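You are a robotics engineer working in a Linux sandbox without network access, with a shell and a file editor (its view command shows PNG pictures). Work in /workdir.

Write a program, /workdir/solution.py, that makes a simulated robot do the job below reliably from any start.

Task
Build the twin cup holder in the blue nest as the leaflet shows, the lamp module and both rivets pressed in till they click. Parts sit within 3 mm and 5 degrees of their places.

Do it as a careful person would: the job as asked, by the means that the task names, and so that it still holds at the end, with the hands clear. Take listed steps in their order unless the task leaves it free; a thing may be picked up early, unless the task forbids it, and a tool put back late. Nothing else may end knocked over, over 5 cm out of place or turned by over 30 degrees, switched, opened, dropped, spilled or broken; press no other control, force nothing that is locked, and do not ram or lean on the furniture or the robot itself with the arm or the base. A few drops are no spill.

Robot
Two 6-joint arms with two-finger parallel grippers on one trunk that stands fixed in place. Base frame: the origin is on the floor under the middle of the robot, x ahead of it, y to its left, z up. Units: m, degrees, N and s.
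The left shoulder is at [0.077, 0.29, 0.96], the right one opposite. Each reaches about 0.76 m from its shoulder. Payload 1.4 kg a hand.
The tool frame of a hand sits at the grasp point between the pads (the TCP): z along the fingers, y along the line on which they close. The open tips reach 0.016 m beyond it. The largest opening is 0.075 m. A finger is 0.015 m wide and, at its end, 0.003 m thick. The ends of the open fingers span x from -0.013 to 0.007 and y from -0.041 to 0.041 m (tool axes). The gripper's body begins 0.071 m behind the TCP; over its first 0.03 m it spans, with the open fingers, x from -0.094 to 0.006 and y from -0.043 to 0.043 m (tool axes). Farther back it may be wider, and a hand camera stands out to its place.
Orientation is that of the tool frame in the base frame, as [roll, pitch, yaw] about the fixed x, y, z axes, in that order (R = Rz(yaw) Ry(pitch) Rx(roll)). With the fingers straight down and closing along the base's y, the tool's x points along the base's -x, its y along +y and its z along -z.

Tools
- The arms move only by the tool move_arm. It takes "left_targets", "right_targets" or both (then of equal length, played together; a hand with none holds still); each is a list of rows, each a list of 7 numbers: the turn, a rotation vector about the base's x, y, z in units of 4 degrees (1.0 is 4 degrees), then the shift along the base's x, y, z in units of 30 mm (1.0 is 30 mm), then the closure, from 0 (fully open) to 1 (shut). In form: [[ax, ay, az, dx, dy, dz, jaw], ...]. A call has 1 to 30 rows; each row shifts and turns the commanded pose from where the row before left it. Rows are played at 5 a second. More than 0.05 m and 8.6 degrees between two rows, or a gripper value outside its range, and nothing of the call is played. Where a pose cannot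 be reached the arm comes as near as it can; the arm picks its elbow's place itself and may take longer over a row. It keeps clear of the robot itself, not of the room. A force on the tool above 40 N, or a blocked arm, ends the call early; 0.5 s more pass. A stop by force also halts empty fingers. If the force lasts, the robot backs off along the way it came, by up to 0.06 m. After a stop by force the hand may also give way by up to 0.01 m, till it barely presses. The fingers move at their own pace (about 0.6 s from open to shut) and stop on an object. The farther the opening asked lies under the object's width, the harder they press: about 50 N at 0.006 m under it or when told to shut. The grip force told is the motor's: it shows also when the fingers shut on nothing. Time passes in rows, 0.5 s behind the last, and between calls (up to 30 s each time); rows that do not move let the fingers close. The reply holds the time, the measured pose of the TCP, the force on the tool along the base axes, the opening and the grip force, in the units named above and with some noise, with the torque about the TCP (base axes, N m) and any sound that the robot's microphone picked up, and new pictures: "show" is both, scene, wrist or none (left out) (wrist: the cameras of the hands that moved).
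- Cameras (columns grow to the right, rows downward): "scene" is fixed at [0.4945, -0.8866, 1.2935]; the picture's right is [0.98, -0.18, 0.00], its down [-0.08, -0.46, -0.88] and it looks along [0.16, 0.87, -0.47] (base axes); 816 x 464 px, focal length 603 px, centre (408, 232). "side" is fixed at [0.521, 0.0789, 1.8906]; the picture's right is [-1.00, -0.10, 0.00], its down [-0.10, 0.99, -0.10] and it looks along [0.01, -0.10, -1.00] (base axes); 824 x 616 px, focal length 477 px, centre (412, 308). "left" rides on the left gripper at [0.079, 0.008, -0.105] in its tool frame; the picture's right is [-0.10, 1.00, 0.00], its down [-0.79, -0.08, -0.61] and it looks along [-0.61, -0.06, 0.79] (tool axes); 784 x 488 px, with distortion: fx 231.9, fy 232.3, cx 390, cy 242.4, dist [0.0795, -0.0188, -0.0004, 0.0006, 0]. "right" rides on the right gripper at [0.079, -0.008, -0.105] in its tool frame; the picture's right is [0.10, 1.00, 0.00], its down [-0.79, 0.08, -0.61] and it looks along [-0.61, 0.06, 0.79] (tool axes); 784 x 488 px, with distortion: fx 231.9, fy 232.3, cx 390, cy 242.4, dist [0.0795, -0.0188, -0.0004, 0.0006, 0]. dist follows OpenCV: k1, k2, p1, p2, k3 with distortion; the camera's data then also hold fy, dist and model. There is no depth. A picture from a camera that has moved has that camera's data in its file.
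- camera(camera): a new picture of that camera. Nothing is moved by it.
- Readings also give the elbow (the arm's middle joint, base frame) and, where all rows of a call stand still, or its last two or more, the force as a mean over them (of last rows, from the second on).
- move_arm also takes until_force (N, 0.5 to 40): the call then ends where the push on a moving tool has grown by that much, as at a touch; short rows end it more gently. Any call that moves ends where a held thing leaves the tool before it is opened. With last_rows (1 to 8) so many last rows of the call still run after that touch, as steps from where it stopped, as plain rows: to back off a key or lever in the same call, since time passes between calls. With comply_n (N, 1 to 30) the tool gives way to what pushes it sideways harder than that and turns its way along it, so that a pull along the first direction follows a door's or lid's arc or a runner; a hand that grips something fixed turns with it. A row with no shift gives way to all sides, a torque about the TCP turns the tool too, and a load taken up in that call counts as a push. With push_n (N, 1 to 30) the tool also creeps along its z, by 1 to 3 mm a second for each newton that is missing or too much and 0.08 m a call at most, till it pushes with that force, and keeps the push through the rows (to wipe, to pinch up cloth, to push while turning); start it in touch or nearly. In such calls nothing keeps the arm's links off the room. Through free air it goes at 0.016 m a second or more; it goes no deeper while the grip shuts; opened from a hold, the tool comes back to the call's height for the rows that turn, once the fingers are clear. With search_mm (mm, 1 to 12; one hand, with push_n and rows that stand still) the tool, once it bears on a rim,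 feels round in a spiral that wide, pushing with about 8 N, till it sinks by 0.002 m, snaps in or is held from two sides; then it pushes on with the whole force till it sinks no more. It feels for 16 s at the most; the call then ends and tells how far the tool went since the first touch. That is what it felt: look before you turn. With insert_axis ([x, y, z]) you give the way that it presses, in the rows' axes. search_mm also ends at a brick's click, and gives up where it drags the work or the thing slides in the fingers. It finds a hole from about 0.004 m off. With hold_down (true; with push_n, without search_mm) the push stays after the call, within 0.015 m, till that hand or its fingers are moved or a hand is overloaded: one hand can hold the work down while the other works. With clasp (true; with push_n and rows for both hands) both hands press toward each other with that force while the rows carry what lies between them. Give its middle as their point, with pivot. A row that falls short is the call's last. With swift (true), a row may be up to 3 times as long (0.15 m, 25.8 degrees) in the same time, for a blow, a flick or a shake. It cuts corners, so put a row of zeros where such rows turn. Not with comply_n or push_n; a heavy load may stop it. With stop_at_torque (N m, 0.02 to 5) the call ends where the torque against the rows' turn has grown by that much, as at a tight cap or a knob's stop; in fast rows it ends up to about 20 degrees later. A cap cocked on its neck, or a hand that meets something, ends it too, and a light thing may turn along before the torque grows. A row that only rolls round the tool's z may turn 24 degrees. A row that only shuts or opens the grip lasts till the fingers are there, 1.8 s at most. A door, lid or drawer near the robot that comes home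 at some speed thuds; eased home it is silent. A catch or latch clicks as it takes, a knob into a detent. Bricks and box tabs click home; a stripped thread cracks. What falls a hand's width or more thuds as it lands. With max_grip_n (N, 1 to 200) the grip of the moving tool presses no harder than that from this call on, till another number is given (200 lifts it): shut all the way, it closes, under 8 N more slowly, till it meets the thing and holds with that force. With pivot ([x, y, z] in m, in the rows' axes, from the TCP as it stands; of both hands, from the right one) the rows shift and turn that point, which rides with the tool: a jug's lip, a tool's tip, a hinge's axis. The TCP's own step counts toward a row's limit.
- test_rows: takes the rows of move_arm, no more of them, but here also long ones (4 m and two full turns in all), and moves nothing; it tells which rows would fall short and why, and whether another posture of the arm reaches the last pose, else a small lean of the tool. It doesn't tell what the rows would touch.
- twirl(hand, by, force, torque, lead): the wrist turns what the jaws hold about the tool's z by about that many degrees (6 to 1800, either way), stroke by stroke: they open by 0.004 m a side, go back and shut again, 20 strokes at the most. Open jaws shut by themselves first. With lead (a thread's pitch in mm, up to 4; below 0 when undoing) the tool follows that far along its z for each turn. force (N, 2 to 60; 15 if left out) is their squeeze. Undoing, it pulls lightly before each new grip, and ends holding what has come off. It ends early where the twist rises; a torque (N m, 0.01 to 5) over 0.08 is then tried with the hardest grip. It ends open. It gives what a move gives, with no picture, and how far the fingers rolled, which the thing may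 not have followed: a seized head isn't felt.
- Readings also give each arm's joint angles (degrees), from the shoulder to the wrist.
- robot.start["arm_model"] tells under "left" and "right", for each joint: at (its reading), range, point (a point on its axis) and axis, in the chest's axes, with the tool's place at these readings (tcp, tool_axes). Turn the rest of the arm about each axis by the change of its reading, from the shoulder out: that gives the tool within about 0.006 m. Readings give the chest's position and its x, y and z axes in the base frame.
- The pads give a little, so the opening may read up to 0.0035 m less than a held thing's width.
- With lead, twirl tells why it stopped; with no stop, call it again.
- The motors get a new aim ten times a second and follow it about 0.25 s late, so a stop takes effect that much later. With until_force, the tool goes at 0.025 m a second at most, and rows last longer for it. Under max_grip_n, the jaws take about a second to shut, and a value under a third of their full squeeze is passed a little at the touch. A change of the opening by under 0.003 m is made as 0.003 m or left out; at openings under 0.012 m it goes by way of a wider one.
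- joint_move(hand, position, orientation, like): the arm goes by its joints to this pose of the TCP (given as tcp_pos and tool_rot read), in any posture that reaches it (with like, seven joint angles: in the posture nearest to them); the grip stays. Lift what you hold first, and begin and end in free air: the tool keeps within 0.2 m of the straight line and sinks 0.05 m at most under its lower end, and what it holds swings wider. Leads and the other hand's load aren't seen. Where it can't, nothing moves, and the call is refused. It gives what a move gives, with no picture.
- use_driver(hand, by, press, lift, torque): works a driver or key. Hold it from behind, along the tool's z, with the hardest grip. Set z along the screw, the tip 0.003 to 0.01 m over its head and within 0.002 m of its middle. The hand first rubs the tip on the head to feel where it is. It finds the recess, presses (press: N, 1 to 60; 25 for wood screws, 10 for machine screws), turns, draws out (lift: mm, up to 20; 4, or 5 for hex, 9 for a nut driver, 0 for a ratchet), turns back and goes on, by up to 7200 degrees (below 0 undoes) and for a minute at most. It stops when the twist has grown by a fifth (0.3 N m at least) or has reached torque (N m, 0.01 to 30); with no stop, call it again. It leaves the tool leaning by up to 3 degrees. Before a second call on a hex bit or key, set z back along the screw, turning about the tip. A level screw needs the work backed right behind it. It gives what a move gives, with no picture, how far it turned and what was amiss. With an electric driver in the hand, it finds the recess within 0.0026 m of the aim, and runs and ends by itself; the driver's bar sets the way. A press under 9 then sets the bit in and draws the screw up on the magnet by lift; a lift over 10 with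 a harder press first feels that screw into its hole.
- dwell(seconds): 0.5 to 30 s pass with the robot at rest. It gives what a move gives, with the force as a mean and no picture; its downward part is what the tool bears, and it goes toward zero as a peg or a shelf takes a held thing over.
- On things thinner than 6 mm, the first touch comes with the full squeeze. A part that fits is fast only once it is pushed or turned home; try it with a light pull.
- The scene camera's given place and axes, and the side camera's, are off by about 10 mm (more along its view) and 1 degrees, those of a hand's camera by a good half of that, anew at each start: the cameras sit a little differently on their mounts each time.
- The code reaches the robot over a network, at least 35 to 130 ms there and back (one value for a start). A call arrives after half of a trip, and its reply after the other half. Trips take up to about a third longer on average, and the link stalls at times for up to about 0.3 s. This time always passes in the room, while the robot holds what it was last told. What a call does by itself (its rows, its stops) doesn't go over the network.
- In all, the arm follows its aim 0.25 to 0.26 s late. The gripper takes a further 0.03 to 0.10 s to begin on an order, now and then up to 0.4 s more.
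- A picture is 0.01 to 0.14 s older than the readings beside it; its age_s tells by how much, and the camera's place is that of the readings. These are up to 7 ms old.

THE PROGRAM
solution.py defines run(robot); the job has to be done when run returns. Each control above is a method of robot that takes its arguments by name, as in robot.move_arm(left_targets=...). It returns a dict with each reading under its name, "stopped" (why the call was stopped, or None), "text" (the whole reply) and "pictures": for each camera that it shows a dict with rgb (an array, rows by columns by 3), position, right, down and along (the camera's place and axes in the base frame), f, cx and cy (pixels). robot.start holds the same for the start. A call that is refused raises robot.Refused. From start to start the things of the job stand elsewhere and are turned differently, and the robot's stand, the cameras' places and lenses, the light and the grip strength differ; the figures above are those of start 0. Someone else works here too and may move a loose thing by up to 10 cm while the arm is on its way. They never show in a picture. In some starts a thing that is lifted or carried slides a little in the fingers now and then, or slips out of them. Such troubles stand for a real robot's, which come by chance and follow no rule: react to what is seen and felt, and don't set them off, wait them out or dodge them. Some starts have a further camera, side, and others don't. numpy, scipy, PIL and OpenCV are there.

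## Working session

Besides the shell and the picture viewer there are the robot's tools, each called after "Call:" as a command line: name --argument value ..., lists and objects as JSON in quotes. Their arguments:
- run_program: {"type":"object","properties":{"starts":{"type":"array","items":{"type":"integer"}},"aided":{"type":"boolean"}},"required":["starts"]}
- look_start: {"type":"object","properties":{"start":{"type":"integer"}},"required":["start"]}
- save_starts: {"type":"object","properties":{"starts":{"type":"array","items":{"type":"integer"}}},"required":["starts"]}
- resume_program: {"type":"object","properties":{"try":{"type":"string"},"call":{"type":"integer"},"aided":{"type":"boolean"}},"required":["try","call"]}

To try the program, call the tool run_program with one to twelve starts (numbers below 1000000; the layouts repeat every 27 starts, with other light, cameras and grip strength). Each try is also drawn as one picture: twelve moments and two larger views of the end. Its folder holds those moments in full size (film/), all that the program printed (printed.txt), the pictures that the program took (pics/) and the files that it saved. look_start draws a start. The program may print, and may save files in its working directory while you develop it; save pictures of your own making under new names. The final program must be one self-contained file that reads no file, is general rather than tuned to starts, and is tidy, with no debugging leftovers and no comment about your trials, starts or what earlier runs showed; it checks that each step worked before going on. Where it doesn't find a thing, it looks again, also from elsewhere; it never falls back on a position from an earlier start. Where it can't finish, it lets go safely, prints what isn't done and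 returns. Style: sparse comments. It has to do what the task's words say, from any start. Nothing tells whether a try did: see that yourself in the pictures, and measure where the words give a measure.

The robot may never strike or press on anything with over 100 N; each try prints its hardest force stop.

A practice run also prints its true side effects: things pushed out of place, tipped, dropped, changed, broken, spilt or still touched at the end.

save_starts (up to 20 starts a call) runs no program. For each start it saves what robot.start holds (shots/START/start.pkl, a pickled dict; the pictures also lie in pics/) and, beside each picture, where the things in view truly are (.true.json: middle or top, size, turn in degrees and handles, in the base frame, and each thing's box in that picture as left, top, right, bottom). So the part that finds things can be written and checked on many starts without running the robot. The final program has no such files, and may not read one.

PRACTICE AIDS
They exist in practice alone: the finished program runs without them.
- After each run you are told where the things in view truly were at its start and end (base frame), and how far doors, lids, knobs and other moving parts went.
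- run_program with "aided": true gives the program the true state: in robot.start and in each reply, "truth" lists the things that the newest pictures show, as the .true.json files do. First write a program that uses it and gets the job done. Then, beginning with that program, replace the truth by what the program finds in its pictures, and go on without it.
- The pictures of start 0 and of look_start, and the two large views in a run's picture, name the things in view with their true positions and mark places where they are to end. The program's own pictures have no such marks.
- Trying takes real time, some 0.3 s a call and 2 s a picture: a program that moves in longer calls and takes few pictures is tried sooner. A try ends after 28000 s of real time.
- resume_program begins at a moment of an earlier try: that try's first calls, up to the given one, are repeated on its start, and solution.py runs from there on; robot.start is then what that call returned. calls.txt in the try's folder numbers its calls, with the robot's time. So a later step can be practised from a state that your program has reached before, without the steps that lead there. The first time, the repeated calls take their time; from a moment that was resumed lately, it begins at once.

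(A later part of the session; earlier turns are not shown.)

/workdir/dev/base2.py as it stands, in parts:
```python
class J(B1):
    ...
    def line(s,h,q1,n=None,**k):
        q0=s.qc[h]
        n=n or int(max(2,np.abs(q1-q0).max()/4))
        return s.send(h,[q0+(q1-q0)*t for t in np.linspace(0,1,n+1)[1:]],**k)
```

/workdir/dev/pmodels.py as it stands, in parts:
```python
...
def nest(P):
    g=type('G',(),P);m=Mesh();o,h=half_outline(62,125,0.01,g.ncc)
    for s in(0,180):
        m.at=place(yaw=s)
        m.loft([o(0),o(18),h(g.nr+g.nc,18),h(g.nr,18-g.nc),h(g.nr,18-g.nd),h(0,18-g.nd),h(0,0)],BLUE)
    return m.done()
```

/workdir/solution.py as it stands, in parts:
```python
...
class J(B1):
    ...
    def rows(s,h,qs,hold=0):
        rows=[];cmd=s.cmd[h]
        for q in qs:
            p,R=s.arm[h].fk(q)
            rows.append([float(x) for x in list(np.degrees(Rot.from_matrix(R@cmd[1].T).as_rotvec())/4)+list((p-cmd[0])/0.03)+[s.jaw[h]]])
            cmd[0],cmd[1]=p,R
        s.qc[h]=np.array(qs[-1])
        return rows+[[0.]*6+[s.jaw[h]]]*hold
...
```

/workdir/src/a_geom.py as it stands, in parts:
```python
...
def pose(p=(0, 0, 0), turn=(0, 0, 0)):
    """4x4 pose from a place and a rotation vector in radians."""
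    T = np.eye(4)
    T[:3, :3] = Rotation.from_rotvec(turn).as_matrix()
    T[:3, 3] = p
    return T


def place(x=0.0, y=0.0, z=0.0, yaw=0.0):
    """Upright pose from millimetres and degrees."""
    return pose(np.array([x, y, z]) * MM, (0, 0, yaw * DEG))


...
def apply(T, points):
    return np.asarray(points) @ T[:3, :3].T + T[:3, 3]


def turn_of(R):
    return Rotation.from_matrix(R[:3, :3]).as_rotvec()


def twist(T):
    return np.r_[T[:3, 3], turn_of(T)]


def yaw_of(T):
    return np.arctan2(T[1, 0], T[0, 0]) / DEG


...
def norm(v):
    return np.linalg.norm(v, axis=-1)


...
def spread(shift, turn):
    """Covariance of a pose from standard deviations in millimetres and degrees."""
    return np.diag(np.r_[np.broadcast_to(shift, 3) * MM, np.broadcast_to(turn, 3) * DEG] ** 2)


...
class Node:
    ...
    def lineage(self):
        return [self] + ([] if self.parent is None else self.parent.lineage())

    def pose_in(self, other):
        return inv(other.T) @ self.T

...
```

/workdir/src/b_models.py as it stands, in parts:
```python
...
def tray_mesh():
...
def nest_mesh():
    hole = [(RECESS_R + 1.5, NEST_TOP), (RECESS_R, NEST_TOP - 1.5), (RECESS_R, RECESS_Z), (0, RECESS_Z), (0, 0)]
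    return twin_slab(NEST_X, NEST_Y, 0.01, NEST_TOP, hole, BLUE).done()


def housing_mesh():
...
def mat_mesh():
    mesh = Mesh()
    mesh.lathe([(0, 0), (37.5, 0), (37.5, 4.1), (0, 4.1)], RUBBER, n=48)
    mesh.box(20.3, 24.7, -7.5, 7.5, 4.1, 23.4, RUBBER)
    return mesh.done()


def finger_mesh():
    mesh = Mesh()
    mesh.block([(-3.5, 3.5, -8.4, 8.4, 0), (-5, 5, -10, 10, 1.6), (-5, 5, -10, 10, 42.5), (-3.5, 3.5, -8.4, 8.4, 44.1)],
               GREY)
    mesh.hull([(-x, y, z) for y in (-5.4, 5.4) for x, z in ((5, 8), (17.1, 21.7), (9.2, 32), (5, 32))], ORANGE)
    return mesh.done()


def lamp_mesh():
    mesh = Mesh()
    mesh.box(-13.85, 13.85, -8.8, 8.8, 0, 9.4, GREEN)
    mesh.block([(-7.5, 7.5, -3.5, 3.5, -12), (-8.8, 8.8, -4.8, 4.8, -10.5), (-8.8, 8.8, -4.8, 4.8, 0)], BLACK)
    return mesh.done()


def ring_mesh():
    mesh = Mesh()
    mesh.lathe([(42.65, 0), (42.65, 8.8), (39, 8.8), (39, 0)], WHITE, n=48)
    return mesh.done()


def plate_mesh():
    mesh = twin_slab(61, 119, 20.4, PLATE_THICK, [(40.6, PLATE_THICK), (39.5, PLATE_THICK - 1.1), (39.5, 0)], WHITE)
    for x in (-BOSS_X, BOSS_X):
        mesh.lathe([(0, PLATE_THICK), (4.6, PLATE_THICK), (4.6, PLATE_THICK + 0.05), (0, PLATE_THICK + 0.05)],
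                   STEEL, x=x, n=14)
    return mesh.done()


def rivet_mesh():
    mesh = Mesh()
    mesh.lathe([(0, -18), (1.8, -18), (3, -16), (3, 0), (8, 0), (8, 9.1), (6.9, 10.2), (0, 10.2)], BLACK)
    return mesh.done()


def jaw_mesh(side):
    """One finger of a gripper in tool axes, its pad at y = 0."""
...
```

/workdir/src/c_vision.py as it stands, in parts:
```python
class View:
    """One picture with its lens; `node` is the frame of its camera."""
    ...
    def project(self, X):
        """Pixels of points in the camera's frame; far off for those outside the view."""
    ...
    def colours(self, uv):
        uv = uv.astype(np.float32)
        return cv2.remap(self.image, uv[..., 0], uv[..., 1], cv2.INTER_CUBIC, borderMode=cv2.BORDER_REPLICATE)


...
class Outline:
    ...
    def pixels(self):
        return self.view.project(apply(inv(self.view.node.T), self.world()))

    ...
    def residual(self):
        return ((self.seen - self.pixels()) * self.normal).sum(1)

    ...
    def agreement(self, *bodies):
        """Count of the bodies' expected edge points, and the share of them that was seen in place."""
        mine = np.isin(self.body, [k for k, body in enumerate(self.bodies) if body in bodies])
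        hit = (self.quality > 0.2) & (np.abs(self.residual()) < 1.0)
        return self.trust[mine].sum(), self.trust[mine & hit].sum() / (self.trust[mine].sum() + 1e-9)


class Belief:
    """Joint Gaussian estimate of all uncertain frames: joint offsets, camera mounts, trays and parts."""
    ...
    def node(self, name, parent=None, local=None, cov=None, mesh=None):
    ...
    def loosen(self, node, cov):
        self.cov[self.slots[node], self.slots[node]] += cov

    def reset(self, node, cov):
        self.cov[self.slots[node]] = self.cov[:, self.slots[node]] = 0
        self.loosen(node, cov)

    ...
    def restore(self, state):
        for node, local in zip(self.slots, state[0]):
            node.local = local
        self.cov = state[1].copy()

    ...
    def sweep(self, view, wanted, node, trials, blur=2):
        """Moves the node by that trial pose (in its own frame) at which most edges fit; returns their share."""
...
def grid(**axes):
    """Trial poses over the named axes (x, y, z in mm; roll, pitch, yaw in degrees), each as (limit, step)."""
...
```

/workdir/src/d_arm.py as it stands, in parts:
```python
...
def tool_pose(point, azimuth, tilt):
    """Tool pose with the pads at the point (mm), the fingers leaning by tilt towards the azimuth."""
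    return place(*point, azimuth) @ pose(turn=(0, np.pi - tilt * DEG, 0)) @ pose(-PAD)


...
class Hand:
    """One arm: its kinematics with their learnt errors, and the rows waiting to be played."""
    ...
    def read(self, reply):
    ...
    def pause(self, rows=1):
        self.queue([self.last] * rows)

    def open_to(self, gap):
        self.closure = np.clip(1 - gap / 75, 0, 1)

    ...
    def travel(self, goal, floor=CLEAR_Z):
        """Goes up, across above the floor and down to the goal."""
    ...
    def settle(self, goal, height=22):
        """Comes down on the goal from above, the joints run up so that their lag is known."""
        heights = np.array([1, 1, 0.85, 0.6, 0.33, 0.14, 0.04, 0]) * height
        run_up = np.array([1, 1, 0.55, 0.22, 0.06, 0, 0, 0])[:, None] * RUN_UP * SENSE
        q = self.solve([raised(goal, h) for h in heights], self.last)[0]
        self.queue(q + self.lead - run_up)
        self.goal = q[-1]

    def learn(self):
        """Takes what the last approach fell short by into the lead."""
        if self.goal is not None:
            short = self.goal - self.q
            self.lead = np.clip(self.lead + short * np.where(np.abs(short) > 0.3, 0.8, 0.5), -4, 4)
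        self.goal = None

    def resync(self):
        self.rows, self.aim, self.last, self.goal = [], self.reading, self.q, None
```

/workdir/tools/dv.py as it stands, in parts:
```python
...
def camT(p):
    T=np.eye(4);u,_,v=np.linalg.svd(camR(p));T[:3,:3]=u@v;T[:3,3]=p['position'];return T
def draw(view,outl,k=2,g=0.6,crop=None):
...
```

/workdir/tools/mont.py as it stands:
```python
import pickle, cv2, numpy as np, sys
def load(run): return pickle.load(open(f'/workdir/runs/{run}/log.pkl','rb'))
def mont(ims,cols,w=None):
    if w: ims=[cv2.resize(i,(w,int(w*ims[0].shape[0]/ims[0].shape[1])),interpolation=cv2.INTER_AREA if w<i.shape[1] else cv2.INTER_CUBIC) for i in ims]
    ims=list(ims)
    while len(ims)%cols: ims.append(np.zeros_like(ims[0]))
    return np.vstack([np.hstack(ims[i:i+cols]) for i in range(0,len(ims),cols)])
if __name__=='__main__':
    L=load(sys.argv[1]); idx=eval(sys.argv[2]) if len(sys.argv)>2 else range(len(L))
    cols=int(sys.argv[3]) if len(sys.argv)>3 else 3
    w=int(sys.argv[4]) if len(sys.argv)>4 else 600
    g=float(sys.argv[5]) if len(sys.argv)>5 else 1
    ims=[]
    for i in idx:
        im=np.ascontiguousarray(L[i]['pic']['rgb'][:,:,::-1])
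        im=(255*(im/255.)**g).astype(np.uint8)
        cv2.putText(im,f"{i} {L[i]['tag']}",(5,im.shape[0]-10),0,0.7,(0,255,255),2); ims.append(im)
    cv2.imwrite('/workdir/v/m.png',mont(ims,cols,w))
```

```bash
cd /workdir && cat > src/e_cell.py <<'EOF'


class GiveUp(Exception):
    pass


FLAT = (1, 1, 0), (0, 0, 1)


def on_table(shift, turn):
    return spread(np.multiply(FLAT[0], shift), np.multiply(FLAT[1], turn))


class Cell:
    """The robot together with what it knows of the table."""

    def __init__(self, robot):
        self.robot, self.belief = robot, Belief()
        self.hands = [Hand(name, robot.start, self.belief) for name in ("left", "right")]
        self.nest = self.belief.node("nest", None, place(z=-500), spread(0, 0), nest_mesh())
        self.trays, self.kits = {}, {}
        for hand in self.hands:
            tray = self.trays[hand] = self.belief.node("tray", None, place(z=-500), spread(0, 0), tray_mesh())
            kit = [("mat", mat_mesh(), -134, 87, 0), ("ring", ring_mesh(), -134, -24, 7),
                   ("rivet", rivet_mesh(), -134, -110, 0)]
            kit += [("finger", finger_mesh(), -220, y, -10.3) for y in (-20, 35, 90)]
            kit += ([("housing", housing_mesh(), 0, 0, 0)] if hand.side > 0 else
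                    [("plate", plate_mesh(), 0, 0, 7), ("lamp", lamp_mesh(), -220, -85, 0)])
            self.kits[hand] = [self.belief.node(name, tray, place(*at), spread((0.5, 0.5, 0.2), (0.3, 0.3, 1)), mesh)
                               for name, mesh, *at in kit]

    def parts(self, name):
        return [body for body in self.belief.bodies if body.name == name]

    def absorb(self, reply):
        for hand in self.hands:
            hand.read(reply)
        return reply

    def play(self, **options):
        """Plays the waiting rows of both hands together; returns the last reply."""
        moving = [hand for hand in self.hands if hand.rows]
        while any(hand.rows for hand in moving):
            count, targets = min(30, max(len(hand.rows) for hand in moving)), {}
            for hand in moving:
                still = [[0.0] * 6 + [float(hand.closure)]] * count
                targets[hand.name + "_targets"], hand.rows = (hand.rows + still)[:count], hand.rows[count:]
            reply = self.absorb(self.robot.move_arm(**targets, **options))
            if reply["stopped"]:
                for hand in moving:
                    hand.resync()
        for hand in moving:
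            hand.learn()
        return reply

    def picture(self, hand):
        reply = self.absorb(self.robot.camera(camera=hand.name))
        self.belief.loosen(hand.tool, spread(0.5, 0.1))
        return View(reply["pictures"][hand.name], hand.camera)

    def around(self, base):
        """The base and all that stands on it."""
        return [body for body in self.belief.bodies if base in body.lineage()]

    def spots(self, view, mask, height):
        """Where the mask's patches lie on a level plane, with their pixel counts."""
        _, _, stats, centres = cv2.connectedComponentsWithStats(mask.astype(np.uint8))
        camera = view.node.T
        rays = view.rays(centres) @ camera[:3, :3].T
        points = camera[:3, 3] + rays * ((height - camera[2, 3]) / np.minimum(rays[:, 2:], -1e-3))
        keep = (points[:, 0] > 0.2) & (points[:, 0] < 0.82) & (stats[:, 4] >= 6) & (np.arange(len(points)) > 0)
        return points[keep] / MM, stats[keep, 4]

    def find_camera(self, hand, view):
        """Finds how the camera sits on the hand from the fingers in its picture."""
        state = self.belief.state()
        self.belief.sweep(view, hand.jaws, hand.camera, grid(x=(15, 1.5), y=(16.5, 1.5), z=(15, 3)))
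        if self.belief.fuse(view, hand.jaws, (5, 3, 2, 1.5)).agreement(*hand.jaws)[1] > 0.55:
            return True
        self.belief.restore(state)
        return False

    def find_tray(self, hand, view):
        """Finds the hand's tray by its row of three orange noses."""
        red, green, blue = view.image.transpose(2, 0, 1)
        noses, _ = self.spots(view, (red > 1.7 * green + 8) & (red > 2.2 * blue + 8), 0.776)
        noses, tray, state = noses[noses[:, 1] * hand.side > 0], self.trays[hand], self.belief.state()
        for a in noses:
            for b in noses:
                span, middle = b - a, (a + b) / 2
                if 85 < span[1] < 140 and abs(span[0]) < 45 and norm(noses - middle).min() < 9:
                    yaw = np.arctan2(-span[0], span[1]) / DEG
                    tray.local = place(*middle[:2], TABLE_Z / MM + TRAY_TOP, yaw) @ place(231, -35)
                    self.belief.reset(tray, on_table(80, 10))
                    outline = self.belief.fuse(view, self.around(tray), (10, 14, 14, 10, 8, 5, 3, 2, 1.5))
                    if outline.agreement(*self.around(tray))[1] > 0.55:
                        return True
                    self.belief.restore(state)
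        return False

    def find_nest(self, view):
        """Finds the blue nest, with whatever stands in it."""
        red, green, blue = view.image.transpose(2, 0, 1)
        patches, areas = self.spots(view, (blue > 1.6 * red + 8) & (blue > 1.15 * green), TABLE_Z + NEST_TOP * MM)
        near = np.abs(patches[:, 1]) < 300
        if not near.any() or areas[near].max() < 150:
            return False
        state, bodies = self.belief.state(), self.around(self.nest)
        self.nest.local = place(*patches[near][areas[near].argmax(), :2], TABLE_Z / MM, yaw_of(self.nest.T))
        self.belief.sweep(view, bodies, self.nest, grid(x=(60, 6), y=(72, 6), yaw=(32, 4)), 3)
        self.belief.sweep(view, bodies, self.nest, grid(x=(10, 2.5), y=(10, 2.5), yaw=(6, 1.5)))
        self.belief.reset(self.nest, on_table(20, 8))
        if self.belief.fuse(view, bodies).agreement(self.nest)[1] > 0.45:
            return True
        self.belief.restore(state)
        return False

    def survey(self):
        """Finds the camera mounts, both trays and the nest, from further viewpoints where one is missed."""
        mounted, trays, nest_seen = set(), set(), False
        views = ((340, 230, 1010, 0, 20, 75), (400, 150, 960, -25, 35, 20), (380, 300, 980, 10, 15, 60),
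                 (330, 120, 1000, -15, 25, 40), (420, 220, 950, -10, 25, 75), (300, 260, 960, 0, 10, 50))
        for k, (x, y, z, azimuth, tilt, gap) in enumerate(views):
            if k >= 2 and nest_seen and len(trays) == 2:
                return
            for hand in self.hands:
                hand.open_to(gap)
                hand.travel(tool_pose((x, hand.side * y, z), hand.side * azimuth, tilt))
                hand.pause(2)
            self.play()
            for hand in self.hands:
                view = self.picture(hand)
                if hand in mounted:
                    self.belief.fuse(view, hand.jaws, (2, 1.5))
                elif self.find_camera(hand, view):
                    mounted.add(hand)
                else:
                    continue
                if hand in trays:
                    self.belief.fuse(view, self.around(self.trays[hand]), (10, 8, 5, 3, 2, 1.5))
                elif self.find_tray(hand, view):
                    trays.add(hand)
                if k >= 1 and hand in trays:
                    nest_seen = self.find_nest(view) or nest_seen
        if not nest_seen or len(trays) < 2:
            raise GiveUp("the nest and both trays were not found")
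EOF
cat > dev/harness.py <<'EOF'


# ---- development harness
import os, pickle, time, io
np.set_printoptions(precision=2, suppress=True, linewidth=170)
DEV = dict(n=0, calls=0, t=0.0, robot=None, log=open('log.txt', 'w') if __name__ != 'offline' else None, save=True)
MESH = dict(tray=tray_mesh, nest=nest_mesh, housing=housing_mesh, mat=mat_mesh, finger=finger_mesh, lamp=lamp_mesh,
            ring=ring_mesh, plate=plate_mesh, rivet=rivet_mesh, palm=palm_mesh)
def say(*a):
    s = f"[{DEV['calls']} {DEV['t']:.0f}s] " + ' '.join(str(x) for x in a)
    if DEV['log']: DEV['log'].write(s + '\n'); DEV['log'].flush()
    else: print(s)
def tw(T): return twist(T) * np.r_[[1000] * 3, [1 / DEG] * 3]
class Pk(pickle.Pickler):
    def persistent_id(s, o):
        if isinstance(o, type) and globals().get(o.__name__) is o and o.__module__ == __name__: return ('c', o.__name__)
        if isinstance(o, Mesh): return ('m', None)
        if o is DEV['robot'] and o is not None: return ('r', None)
class Upk(pickle.Unpickler):
    def persistent_load(s, p): return globals()[p[1]] if p[0] == 'c' else DEV['robot'] if p[0] == 'r' else 'mesh'
def dump(o, f):
    with open(f, 'wb') as h: Pk(h).dump(o)
def remesh(belief):
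    made, k = {}, 0
    for b in belief.bodies:
        if b.name == 'jaw': b.mesh = jaw_mesh(1 - 2 * (k % 2)); k += 1
        else: b.mesh = made.setdefault(b.name, None) or made.__setitem__(b.name, MESH[b.name]()) or made[b.name]
def undump(f): return Upk(open(f, 'rb')).load()
class Proxy:
    def __init__(s, r): s.r, s.start, s.Refused = r, r.start, r.Refused
    def __getattr__(s, name):
        def f(**k):
            o = getattr(s.r, name)(**k); DEV['calls'] += 1; DEV['t'] = o.get('time', DEV['t'])
            if 'truth' in o: DEV['truth'] = o['truth']
            if o.get('stopped'): say('STOPPED', o['stopped'])
            extra = [l for l in o.get('text', '').split('\n') if not l.startswith(('left_', 'right_', 'time', 'chest')) and name != 'camera']
            if extra: say('TEXT', extra)
            DEV['last'] = o
            return o
        return f
def overlay(view, o, k=2):
    im = (255 * (view.rgb[:340, :, ::-1] / 255.) ** .6).astype(np.uint8)
    im = cv2.resize(im, None, fx=k, fy=k, interpolation=cv2.INTER_CUBIC)
    ok = (o.quality > 0.2) & (np.abs(o.residual()) < 1)
    for (u, v), q in zip(o.pixels(), ok):
        cv2.circle(im, (int((u + .5) * k * 16 - 8), int((v + .5) * k * 16 - 8)), 11, (0, 255, 0) if q else (0, 0, 255), -1, cv2.LINE_AA, 4)
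    return im
_fuse = Belief.fuse
def fuse(s, view, wanted, *a, **k):
    t = time.process_time(); DEV['n'] += 1; n = DEV['n']
    before = {b: b.pose_in(view.node) for b in wanted}
    if DEV['save']:
        os.makedirs('fit', exist_ok=True)
        image, rgb = view.image, view.rgb; view.image = view.rgb = None; view.call = DEV['calls']
        dump((s, view, wanted, a, k), f'fit/{n:03d}.pkl'); view.image, view.rgb = image, rgb
    o = _fuse(s, view, wanted, *a, **k)
    say('fit', n, '%.1fs' % (time.process_time() - t), ' '.join('%s:%d/%.2f/%.1f' % (b.name, *o.agreement(b), norm(tw(inv(before[b]) @ b.pose_in(view.node))[:3])) for b in wanted if o.agreement(b)[0] > 3))
    if DEV['save']: cv2.imwrite(f'fit/{n:03d}.jpg', overlay(view, o), [1, 88])
    return o
Belief.fuse = fuse
def truth(name): return [(t['centre'], t['yaw'] + 90, t['tilt']) for t in DEV.get('truth', []) if name in t['name']]
def checkpoint(job, tag):
    os.makedirs('ck', exist_ok=True); dump(job, f"ck/{DEV['calls']:03d}_{tag}.pkl"); say('CHECKPOINT', tag)
def resume(path):
    job = undump(path); remesh(job.belief); DEV['calls'] = int(os.path.basename(path).split('_')[0]); return job
def begin(robot):
    DEV['robot'] = Proxy(robot); DEV['truth'] = robot.start.get('truth', []); return DEV['robot']
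EOF
cat > dev/t1.py <<'EOF'
def run(robot):
    c = Cell(begin(robot))
    try: c.survey()
    except GiveUp as e: print(e)
    for h in c.hands:
        print(h.name, 'tray', tw(c.trays[h].T), 'offs', np.array([tw(e.local)[5] for e in h.errors]), 'q', h.q)
    print('nest', tw(c.nest.T))
    checkpoint(c, 'survey')
EOF
cat > mk.sh <<'EOF'
#!/bin/sh
# mk.sh [dev file]: builds solution.py
cd /workdir
if [ -n "$1" ]; then cat src/*.py dev/harness.py dev/$1.py > solution.py; else cat src/*.py > solution.py; fi
python3 -m py_compile solution.py
EOF
chmod +x mk.sh; ./mk.sh t1
cat > tools/off.py <<'EOF'
import sys,glob,os
__name__='offline'
for f in sorted(glob.glob('/workdir/src/*.py'))+['/workdir/dev/harness.py']: exec(compile(open(f).read(),f,'exec'))
DEV['save']=False
def start(n): return pickle.load(open(f'/workdir/shots/{n}/start.pkl','rb'))
def mont(ims,cols,w=None):
    if w: ims=[cv2.resize(i,(w,int(w*ims[0].shape[0]/ims[0].shape[1])),interpolation=cv2.INTER_AREA if w<i.shape[1] else cv2.INTER_CUBIC) for i in ims]
    ims=list(ims)
    while len(ims)%cols: ims.append(np.zeros_like(ims[0]))
    return np.vstack([np.hstack(ims[i:i+cols]) for i in range(0,len(ims),cols)])
class Fake:
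    Refused=Exception
    def __init__(s,n): s.start=start(n)
EOF
cat > /tmp/t.py <<'EOF'
exec(open('/workdir/tools/off.py').read())
t=time.time();c=Cell(Fake(0));print(time.time()-t)
for h in c.hands:
    print(h.q,tw(inv(h.tool.T)@h.reading),tw(h.camera.local))
    t=time.time();h.travel(tool_pose((340,h.side*230,1010),0,20));h.settle(tool_pose((340,h.side*230,1010),0,20));print(time.time()-t,len(h.rows),h.last)
    v=View(c.robot.start['pictures'][h.name],h.camera)
    t=time.time();print(c.find_camera(h,v),time.time()-t,c.find_tray(h,v),tw(c.trays[h].T),time.time()-t)
EOF
python3 /tmp/t.py
```

```text
0.08269643783569336
[29.13 12.06 95.47 71.73 90.52 28.82] [-0. -0. -0. -0.  0.  0.] [  79.29    8.16 -105.64  -28.4   -31.37   91.72]
0.008650779724121094 11 [ 15.28  -4.57 100.56  65.08  95.59  14.73]
[0 0s] fit 1 0.2s jaw:72/0.93/2.1 jaw:72/0.91/1.5
[0 0s] fit 2 0.5s tray:137/0.98/6.8 mat:26/0.93/1.8 rivet:17/0.96/5.0 finger:28/0.73/1.4 finger:28/0.74/0.6 finger:26/0.75/0.8
True 0.262892484664917 True [684.2  331.24 762.     0.     0.    -2.09] 0.5008251667022705
[-32.93   5.39 103.74  71.89  91.01 -32.93] [ 0. -0.  0. -0. -0.  0.] [  78.69   -8.25 -105.07  -30.55  -27.71   80.97]
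0.004483461380004883 15 [ 15.32  -4.54 100.54  65.06  95.6   14.77]
[0 0s] fit 3 0.1s jaw:79/0.88/2.8 jaw:81/0.82/2.7
True 0.174180269241333 False [   0.    0. -500.    0.    0.    0.] 0.17713451385498047
```

Call:
run_program --starts '[0,11,26,2]'

```text
start 0: the program crashed; ended at 3 s after 2 calls; force stops 0; side effects: none; picture: runs/009_start0/film.png
truly, at the start (base frame, m): assembly nest middle [0.648, 0.032, 0.749], turned -94.0 degrees; holder housing middle [0.686, 0.341, 0.798], turned -91.0 degrees; trim plate middle [0.688, -0.251, 0.773], turned -92.0 degrees; well mat middle [0.553, 0.429, 0.774], turned -91.0 degrees; light ring middle [0.552, 0.318, 0.773], turned -91.0 degrees; centring finger middle [0.461, 0.433, 0.774], turned -91.0 degrees; centring finger middle [0.46, 0.378, 0.774], turned -91.0 degrees; centring finger middle [0.46, 0.323, 0.774], turned -91.0 degrees; well mat middle [0.557, -0.159, 0.774], turned -92.0 degrees; light ring middle [0.553, -0.27, 0.773], turned -92.0 degrees; centring finger middle [0.465, -0.153, 0.774], turned -92.0 degrees; centring finger middle [0.463, -0.208, 0.774], turned -92.0 degrees; centring finger middle [0.461, -0.263, 0.774], turned -92.0 degrees; push rivet middle [0.551, 0.232, 0.758], turned -91.0 degrees; push rivet middle [0.55, -0.356, 0.758], turned -92.0 degrees; lamp module middle [0.465, -0.328, 0.761], turned -92.0 degrees
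truly, at the end (base frame, m): assembly nest middle [0.648, 0.032, 0.749], turned -94.0 degrees; holder housing middle [0.686, 0.341, 0.798], turned -91.0 degrees; trim plate middle [0.688, -0.251, 0.773], turned -92.0 degrees; well mat middle [0.553, 0.429, 0.774], turned -91.0 degrees; light ring middle [0.552, 0.318, 0.773], turned -91.0 degrees; centring finger middle [0.461, 0.433, 0.774], turned -91.0 degrees; centring finger middle [0.46, 0.378, 0.774], turned -91.0 degrees; centring finger middle [0.46, 0.323, 0.774], turned -91.0 degrees; well mat middle [0.557, -0.159, 0.774], turned -92.0 degrees; light ring middle [0.553, -0.27, 0.773], turned -92.0 degrees; centring finger middle [0.465, -0.153, 0.774], turned -92.0 degrees; centring finger middle [0.463, -0.208, 0.774], turned -92.0 degrees; centring finger middle [0.461, -0.263, 0.774], turned -92.0 degrees; push rivet middle [0.551, 0.232, 0.758], turned -91.0 degrees; push rivet middle [0.55, -0.356, 0.758], turned -92.0 degrees; lamp module middle [0.465, -0.328, 0.761], turned -92.0 degrees
Traceback (most recent call last):
  File "solution.py", line 937, in run
    try: c.survey()
         ~~~~~~~~^^
  File "solution.py", line 853, in survey
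    view = self.picture(hand)
  File "solution.py", line 778, in picture
    reply = self.absorb(self.robot.camera(camera=hand.name))
  File "solution.py", line 758, in absorb
    hand.read(reply)
    ~~~~~~~~~^^^^^^^
  File "solution.py", line 614, in read
    self.reading = pose(reply[self.name + "_tcp_pos"],
                        ~~~~~^^^^^^^^^^^^^^^^^^^^^^^^
KeyError: 'left_tcp_pos'

start 11: the program crashed; ended at 2 s after 2 calls; force stops 0; side effects: none; picture: runs/009_start11/film.png
truly, at the start (base frame, m): assembly nest middle [0.534, -0.016, 0.749], turned -99.0 degrees; holder housing middle [0.576, 0.273, 0.798], turned -98.0 degrees; trim plate middle [0.597, -0.303, 0.773], turned -89.0 degrees; well mat middle [0.456, 0.379, 0.774], turned -98.0 degrees; light ring middle [0.44, 0.269, 0.773], turned -98.0 degrees; centring finger middle [0.365, 0.395, 0.774], turned -98.0 degrees; centring finger middle [0.358, 0.341, 0.774], turned -98.0 degrees; centring finger middle [0.35, 0.286, 0.774], turned -98.0 degrees; well mat middle [0.461, -0.219, 0.774], turned -89.0 degrees; light ring middle [0.463, -0.33, 0.773], turned -89.0 degrees; centring finger middle [0.369, -0.218, 0.774], turned -89.0 degrees; centring finger middle [0.37, -0.273, 0.774], turned -89.0 degrees; centring finger middle [0.371, -0.328, 0.774], turned -89.0 degrees; push rivet middle [0.428, 0.184, 0.758], turned -98.0 degrees; push rivet middle [0.465, -0.416, 0.758], turned -89.0 degrees; lamp module middle [0.379, -0.393, 0.761], turned -89.0 degrees
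truly, at the end (base frame, m): assembly nest middle [0.534, -0.016, 0.749], turned -99.0 degrees; holder housing middle [0.576, 0.273, 0.798], turned -98.0 degrees; trim plate middle [0.597, -0.303, 0.773], turned -89.0 degrees; well mat middle [0.456, 0.379, 0.774], turned -98.0 degrees; light ring middle [0.44, 0.269, 0.773], turned -98.0 degrees; centring finger middle [0.365, 0.395, 0.774], turned -98.0 degrees; centring finger middle [0.358, 0.341, 0.774], turned -98.0 degrees; centring finger middle [0.35, 0.286, 0.774], turned -98.0 degrees; well mat middle [0.461, -0.219, 0.774], turned -89.0 degrees; light ring middle [0.463, -0.33, 0.773], turned -89.0 degrees; centring finger middle [0.369, -0.218, 0.774], turned -89.0 degrees; centring finger middle [0.37, -0.273, 0.774], turned -89.0 degrees; centring finger middle [0.371, -0.328, 0.774], turned -89.0 degrees; push rivet middle [0.428, 0.184, 0.758], turned -98.0 degrees; push rivet middle [0.465, -0.416, 0.758], turned -89.0 degrees; lamp module middle [0.379, -0.393, 0.761], turned -89.0 degrees
Traceback (most recent call last):
  File "solution.py", line 937, in run
    try: c.survey()
         ~~~~~~~~^^
  File "solution.py", line 853, in survey
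    view = self.picture(hand)
  File "solution.py", line 778, in picture
    reply = self.absorb(self.robot.camera(camera=hand.name))
  File "solution.py", line 758, in absorb
    hand.read(reply)
    ~~~~~~~~~^^^^^^^
  File "solution.py", line 614, in read
    self.reading = pose(reply[self.name + "_tcp_pos"],
                        ~~~~~^^^^^^^^^^^^^^^^^^^^^^^^
KeyError: 'left_tcp_pos'

start 26: the program crashed; ended at 2 s after 2 calls; force stops 0; side effects: none; picture: runs/009_start26/film.png
truly, at the start (base frame, m): assembly nest middle [0.64, 0.14, 0.749], turned -90.0 degrees; holder housing middle [0.685, 0.42, 0.798], turned -91.0 degrees; trim plate middle [0.686, -0.142, 0.773], turned -92.0 degrees; well mat middle [0.552, 0.51, 0.774], turned -91.0 degrees; light ring middle [0.55, 0.399, 0.773], turned -91.0 degrees; centring finger middle [0.46, 0.515, 0.774], turned -91.0 degrees; centring finger middle [0.459, 0.46, 0.774], turned -91.0 degrees; centring finger middle [0.458, 0.405, 0.774], turned -91.0 degrees; well mat middle [0.556, -0.049, 0.774], turned -92.0 degrees; light ring middle [0.551, -0.16, 0.773], turned -92.0 degrees; centring finger middle [0.464, -0.042, 0.774], turned -92.0 degrees; centring finger middle [0.462, -0.097, 0.774], turned -92.0 degrees; centring finger middle [0.459, -0.152, 0.774], turned -92.0 degrees; push rivet middle [0.549, 0.313, 0.758], turned -91.0 degrees; push rivet middle [0.548, -0.246, 0.758], turned -92.0 degrees; lamp module middle [0.463, -0.217, 0.761], turned -92.0 degrees
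truly, at the end (base frame, m): assembly nest middle [0.64, 0.14, 0.749], turned -90.0 degrees; holder housing middle [0.685, 0.42, 0.798], turned -91.0 degrees; trim plate middle [0.686, -0.142, 0.773], turned -92.0 degrees; well mat middle [0.552, 0.51, 0.774], turned -91.0 degrees; light ring middle [0.55, 0.399, 0.773], turned -91.0 degrees; centring finger middle [0.46, 0.515, 0.774], turned -91.0 degrees; centring finger middle [0.459, 0.46, 0.774], turned -91.0 degrees; centring finger middle [0.458, 0.405, 0.774], turned -91.0 degrees; well mat middle [0.556, -0.049, 0.774], turned -92.0 degrees; light ring middle [0.551, -0.16, 0.773], turned -92.0 degrees; centring finger middle [0.464, -0.042, 0.774], turned -92.0 degrees; centring finger middle [0.462, -0.097, 0.774], turned -92.0 degrees; centring finger middle [0.459, -0.152, 0.774], turned -92.0 degrees; push rivet middle [0.549, 0.313, 0.758], turned -91.0 degrees; push rivet middle [0.548, -0.246, 0.758], turned -92.0 degrees; lamp module middle [0.463, -0.217, 0.761], turned -92.0 degrees
Traceback (most recent call last):
  File "solution.py", line 937, in run
    try: c.survey()
         ~~~~~~~~^^
  File "solution.py", line 853, in survey
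    view = self.picture(hand)
  File "solution.py", line 778, in picture
    reply = self.absorb(self.robot.camera(camera=hand.name))
  File "solution.py", line 758, in absorb
    hand.read(reply)
    ~~~~~~~~~^^^^^^^
  File "solution.py", line 614, in read
    self.reading = pose(reply[self.name + "_tcp_pos"],
                        ~~~~~^^^^^^^^^^^^^^^^^^^^^^^^
KeyError: 'left_tcp_pos'

start 2: the program crashed; ended at 3 s after 2 calls; force stops 0; side effects: none; picture: runs/009_start2/film.png
truly, at the start (base frame, m): assembly nest middle [0.681, 0.002, 0.749], turned -106.0 degrees; holder housing middle [0.689, 0.289, 0.798], turned -90.0 degrees; trim plate middle [0.691, -0.325, 0.773], turned -96.0 degrees; well mat middle [0.555, 0.376, 0.774], turned -90.0 degrees; light ring middle [0.555, 0.265, 0.773], turned -90.0 degrees; centring finger middle [0.463, 0.38, 0.774], turned -90.0 degrees; centring finger middle [0.462, 0.325, 0.774], turned -90.0 degrees; centring finger middle [0.462, 0.27, 0.774], turned -90.0 degrees; well mat middle [0.567, -0.224, 0.774], turned -96.0 degrees; light ring middle [0.555, -0.335, 0.773], turned -96.0 degrees; centring finger middle [0.475, -0.212, 0.774], turned -96.0 degrees; centring finger middle [0.47, -0.267, 0.774], turned -96.0 degrees; centring finger middle [0.464, -0.321, 0.774], turned -96.0 degrees; push rivet middle [0.554, 0.179, 0.758], turned -90.0 degrees; push rivet middle [0.546, -0.42, 0.758], turned -96.0 degrees; lamp module middle [0.463, -0.387, 0.761], turned -96.0 degrees
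truly, at the end (base frame, m): assembly nest middle [0.681, 0.002, 0.749], turned -106.0 degrees; holder housing middle [0.689, 0.289, 0.798], turned -90.0 degrees; trim plate middle [0.691, -0.325, 0.773], turned -96.0 degrees; well mat middle [0.555, 0.376, 0.774], turned -90.0 degrees; light ring middle [0.555, 0.265, 0.773], turned -90.0 degrees; centring finger middle [0.463, 0.38, 0.774], turned -90.0 degrees; centring finger middle [0.462, 0.325, 0.774], turned -90.0 degrees; centring finger middle [0.462, 0.27, 0.774], turned -90.0 degrees; well mat middle [0.567, -0.224, 0.774], turned -96.0 degrees; light ring middle [0.555, -0.335, 0.773], turned -96.0 degrees; centring finger middle [0.475, -0.212, 0.774], turned -96.0 degrees; centring finger middle [0.47, -0.267, 0.774], turned -96.0 degrees; centring finger middle [0.464, -0.321, 0.774], turned -96.0 degrees; push rivet middle [0.554, 0.179, 0.758], turned -90.0 degrees; push rivet middle [0.546, -0.42, 0.758], turned -96.0 degrees; lamp module middle [0.463, -0.387, 0.761], turned -96.0 degrees
Traceback (most recent call last):
  File "solution.py", line 937, in run
    try: c.survey()
         ~~~~~~~~^^
  File "solution.py", line 853, in survey
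    view = self.picture(hand)
  File "solution.py", line 778, in picture
    reply = self.absorb(self.robot.camera(camera=hand.name))
  File "solution.py", line 758, in absorb
    hand.read(reply)
    ~~~~~~~~~^^^^^^^
  File "solution.py", line 614, in read
    self.reading = pose(reply[self.name + "_tcp_pos"],
                        ~~~~~^^^^^^^^^^^^^^^^^^^^^^^^
KeyError: 'left_tcp_pos'
```

```bash
cd /workdir && python3 - <<'EOF'
s=open('src/e_cell.py').read()
s=s.replace('''            reply = self.absorb(self.robot.move_arm(**targets, **options))
''','''            last = not any(hand.rows for hand in moving)
            reply = self.robot.move_arm(**targets, **options, show=show if last else "none")
            for hand in self.hands:
                hand.read(reply)
''').replace('def play(self, **options)','def play(self, show="none", **options)')
s=s.replace('''    def absorb(self, reply):
        for hand in self.hands:
            hand.read(reply)
        return reply

''','')
s=s.replace('''        reply = self.absorb(self.robot.camera(camera=hand.name))
''','''        """Plays what is waiting and takes a picture with this hand's camera."""
        if any(other.rows for other in self.hands if other is not hand):
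            self.play()
        reply = self.play("wrist") if hand.rows else {"stopped": True}
        if reply["stopped"]:
            hand.pause()
            reply = self.play("wrist")
''')
open('src/e_cell.py','w').write(s)
EOF
./mk.sh t1; python3 -m pyflakes solution.py 2>&1 | head -3
```

```text
python3.13: No module named pyflakes
```

Call:
run_program --starts '[2]'

```text
start 2: the program ran to its end; ended at 11 s after 6 calls; force stops 0; side effects: none; picture: runs/010_start2/film.png
truly, at the start (base frame, m): assembly nest middle [0.681, 0.002, 0.749], turned -106.0 degrees; holder housing middle [0.689, 0.289, 0.798], turned -90.0 degrees; trim plate middle [0.691, -0.325, 0.773], turned -96.0 degrees; well mat middle [0.555, 0.376, 0.774], turned -90.0 degrees; light ring middle [0.555, 0.265, 0.773], turned -90.0 degrees; centring finger middle [0.463, 0.38, 0.774], turned -90.0 degrees; centring finger middle [0.462, 0.325, 0.774], turned -90.0 degrees; centring finger middle [0.462, 0.27, 0.774], turned -90.0 degrees; well mat middle [0.567, -0.224, 0.774], turned -96.0 degrees; light ring middle [0.555, -0.335, 0.773], turned -96.0 degrees; centring finger middle [0.475, -0.212, 0.774], turned -96.0 degrees; centring finger middle [0.47, -0.267, 0.774], turned -96.0 degrees; centring finger middle [0.464, -0.321, 0.774], turned -96.0 degrees; push rivet middle [0.554, 0.179, 0.758], turned -90.0 degrees; push rivet middle [0.546, -0.42, 0.758], turned -96.0 degrees; lamp module middle [0.463, -0.387, 0.761], turned -96.0 degrees
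truly, at the end (base frame, m): assembly nest middle [0.681, 0.002, 0.749], turned -106.0 degrees; holder housing middle [0.689, 0.289, 0.798], turned -90.0 degrees; trim plate middle [0.691, -0.325, 0.773], turned -96.0 degrees; well mat middle [0.555, 0.376, 0.774], turned -90.0 degrees; light ring middle [0.555, 0.265, 0.773], turned -90.0 degrees; centring finger middle [0.463, 0.38, 0.774], turned -90.0 degrees; centring finger middle [0.462, 0.325, 0.774], turned -90.0 degrees; centring finger middle [0.462, 0.27, 0.774], turned -90.0 degrees; well mat middle [0.567, -0.224, 0.774], turned -96.0 degrees; light ring middle [0.555, -0.335, 0.773], turned -96.0 degrees; centring finger middle [0.475, -0.212, 0.774], turned -96.0 degrees; centring finger middle [0.47, -0.267, 0.774], turned -96.0 degrees; centring finger middle [0.464, -0.321, 0.774], turned -96.0 degrees; push rivet middle [0.554, 0.179, 0.758], turned -90.0 degrees; push rivet middle [0.546, -0.42, 0.758], turned -96.0 degrees; lamp module middle [0.463, -0.387, 0.761], turned -96.0 degrees
left tray [690.9  284.79 762.     0.     0.    -0.64] offs [ 0.02 -0.4  -0.12  0.01  0.07  0.25] q [ 23.47  -1.37 113.47  33.5   90.26  -0.36]
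right tray [ 682.25 -330.8   762.      0.      0.     -6.3 ] offs [-0.56 -0.22  0.18  2.42  0.09 -2.98] q [ 23.7   -1.41 112.67  31.24  89.44   0.32]
nest [672.78  -3.31 740.     0.     0.   -16.33]
```

```bash
cd /workdir && cat > tools/fm.py <<'EOF'
# fm.py RUN "[fit numbers]" cols width [x0,y0,x1,y1]
import sys,cv2,glob,numpy as np
sys.path.insert(0,'/workdir/tools')
from mont import mont
run=glob.glob(f'/workdir/runs/{sys.argv[1]}*')[0];ims=[]
for n in eval(sys.argv[2]):
    im=cv2.imread(f'{run}/fit/{n:03d}.jpg')
    if len(sys.argv)>5: x0,y0,x1,y1=eval(sys.argv[5]);im=im[2*y0:2*y1,2*x0:2*x1].copy()
    cv2.putText(im,str(n),(5,28),0,1,(0,255,255),2);ims.append(im)
cv2.imwrite('/workdir/v/m.png',mont(ims,int(sys.argv[3]),int(sys.argv[4])))
EOF
cat runs/010_start2/log.txt; python3 tools/fm.py 010 "[2,4,6,9,7,10]" 2 960
```

```text
[1 3s] TEXT ["left joints allow a turn about the tool's z of: [140.0, -110.0]", "right joints allow a turn about the tool's z of: [100.0, -140.0]"]
[2 4s] TEXT ["left joints allow a turn about the tool's z of: [140.0, -110.0]"]
[2 4s] fit 1 0.1s jaw:126/0.86/1.9 jaw:126/0.70/2.0
[2 4s] fit 2 0.4s tray:200/0.72/6.3 mat:51/0.95/5.1 ring:65/0.57/5.2 rivet:21/1.00/5.4 finger:30/0.72/4.6 finger:33/0.69/4.6 finger:30/0.67/4.5 housing:247/0.88/6.3
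[3 6s] TEXT ["right joints allow a turn about the tool's z of: [100.0, -140.0]"]
[3 6s] fit 3 0.1s jaw:110/0.68/4.3 jaw:111/0.91/4.5
[3 6s] fit 4 0.4s tray:200/0.74/15.8 mat:59/0.94/13.5 ring:66/0.63/8.9 rivet:12/0.70/5.6 finger:25/0.79/5.5 finger:27/0.80/7.9 finger:24/0.81/10.4 plate:245/0.73/15.8 lamp:22/0.96/2.8
[4 8s] TEXT ["left joints allow a turn about the tool's z of: [120.0, -120.0]", "right joints allow a turn about the tool's z of: [120.0, -120.0]"]
[5 9s] TEXT ["left joints allow a turn about the tool's z of: [120.0, -120.0]"]
[5 9s] fit 5 0.0s jaw:125/0.90/0.1 jaw:124/0.97/0.1
[5 9s] fit 6 0.3s tray:125/0.53/3.8 mat:52/1.00/3.6 ring:147/0.75/3.3 rivet:34/0.88/3.2 finger:13/0.97/3.1 housing:323/0.89/3.9
[5 9s] fit 7 0.1s nest:234/0.72/2.8
[6 11s] TEXT ["right joints allow a turn about the tool's z of: [120.0, -120.0]"]
[6 11s] fit 8 0.0s jaw:109/0.88/0.1 jaw:108/0.96/0.1
[6 11s] fit 9 0.3s tray:136/0.72/12.0 mat:80/0.98/10.5 ring:127/0.79/10.9 finger:36/0.73/10.5 finger:46/0.68/10.3 plate:305/0.70/11.8
[6 11s] fit 10 0.1s nest:219/0.63/1.0
[6 11s] CHECKPOINT survey
```

View /workdir/v/m.png

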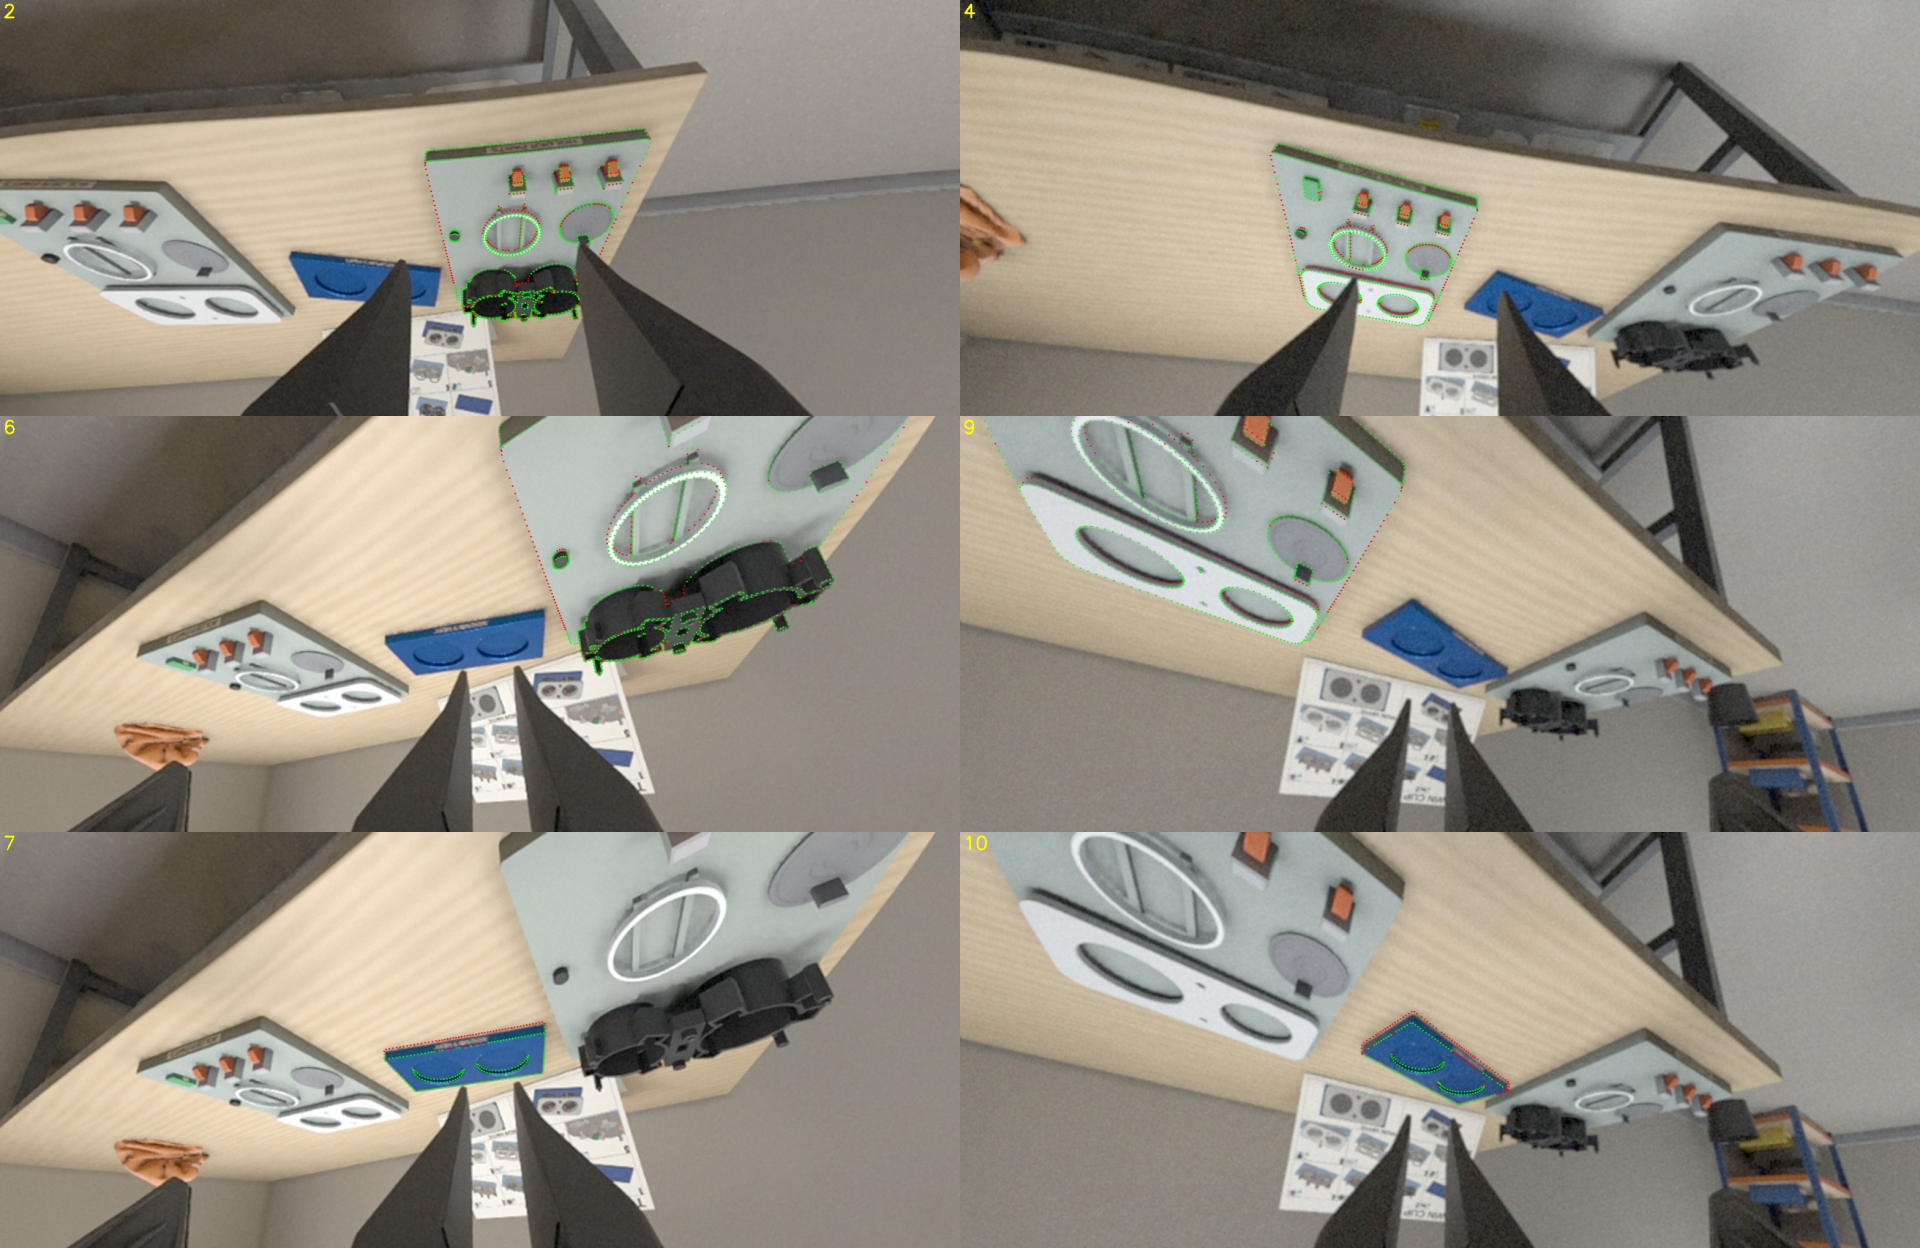

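```bash
cd /workdir && cat > /tmp/t.py <<'EOF'
exec(open('/workdir/tools/off.py').read())
ims=[]
for n in range(27):
    s=start(n);col=[]
    for c in('left','right'):
        p=s['pictures'][c];T=pose(p['position'],turn_of(np.array([p[k] for k in("right","down","along")]).T));v=View(p,None)
        x,y=np.meshgrid(np.arange(520,220,-2.5),np.arange(300,-300,-2.5),indexing='ij')
        im=np.clip(v.colours(v.project(apply(inv(T),np.stack([x,y,x*0+740],-1)/1000))),0,255).astype(np.uint8)[:,:,::-1].copy()
        for X in(300,350,400,450): cv2.line(im,(110,int((520-X)/2.5)),(130,int((520-X)/2.5)),(0,255,255))
        col.append(im)
    im=np.hstack([col[0][:,:120],col[1][:,120:]]);cv2.putText(im,str(n),(5,20),0,.6,(0,255,255),2);ims.append(im)
cv2.imwrite('/workdir/v/m.png',mont(ims,7))
im=cv2.imread('/workdir/runs/010_start2/fit/007.jpg');cv2.imwrite('/workdir/v/m2.png',cv2.resize(im[290:450,610:910],None,fx=4,fy=4,interpolation=cv2.INTER_CUBIC))
EOF
python3 /tmp/t.py
```

```text
(no output)
```

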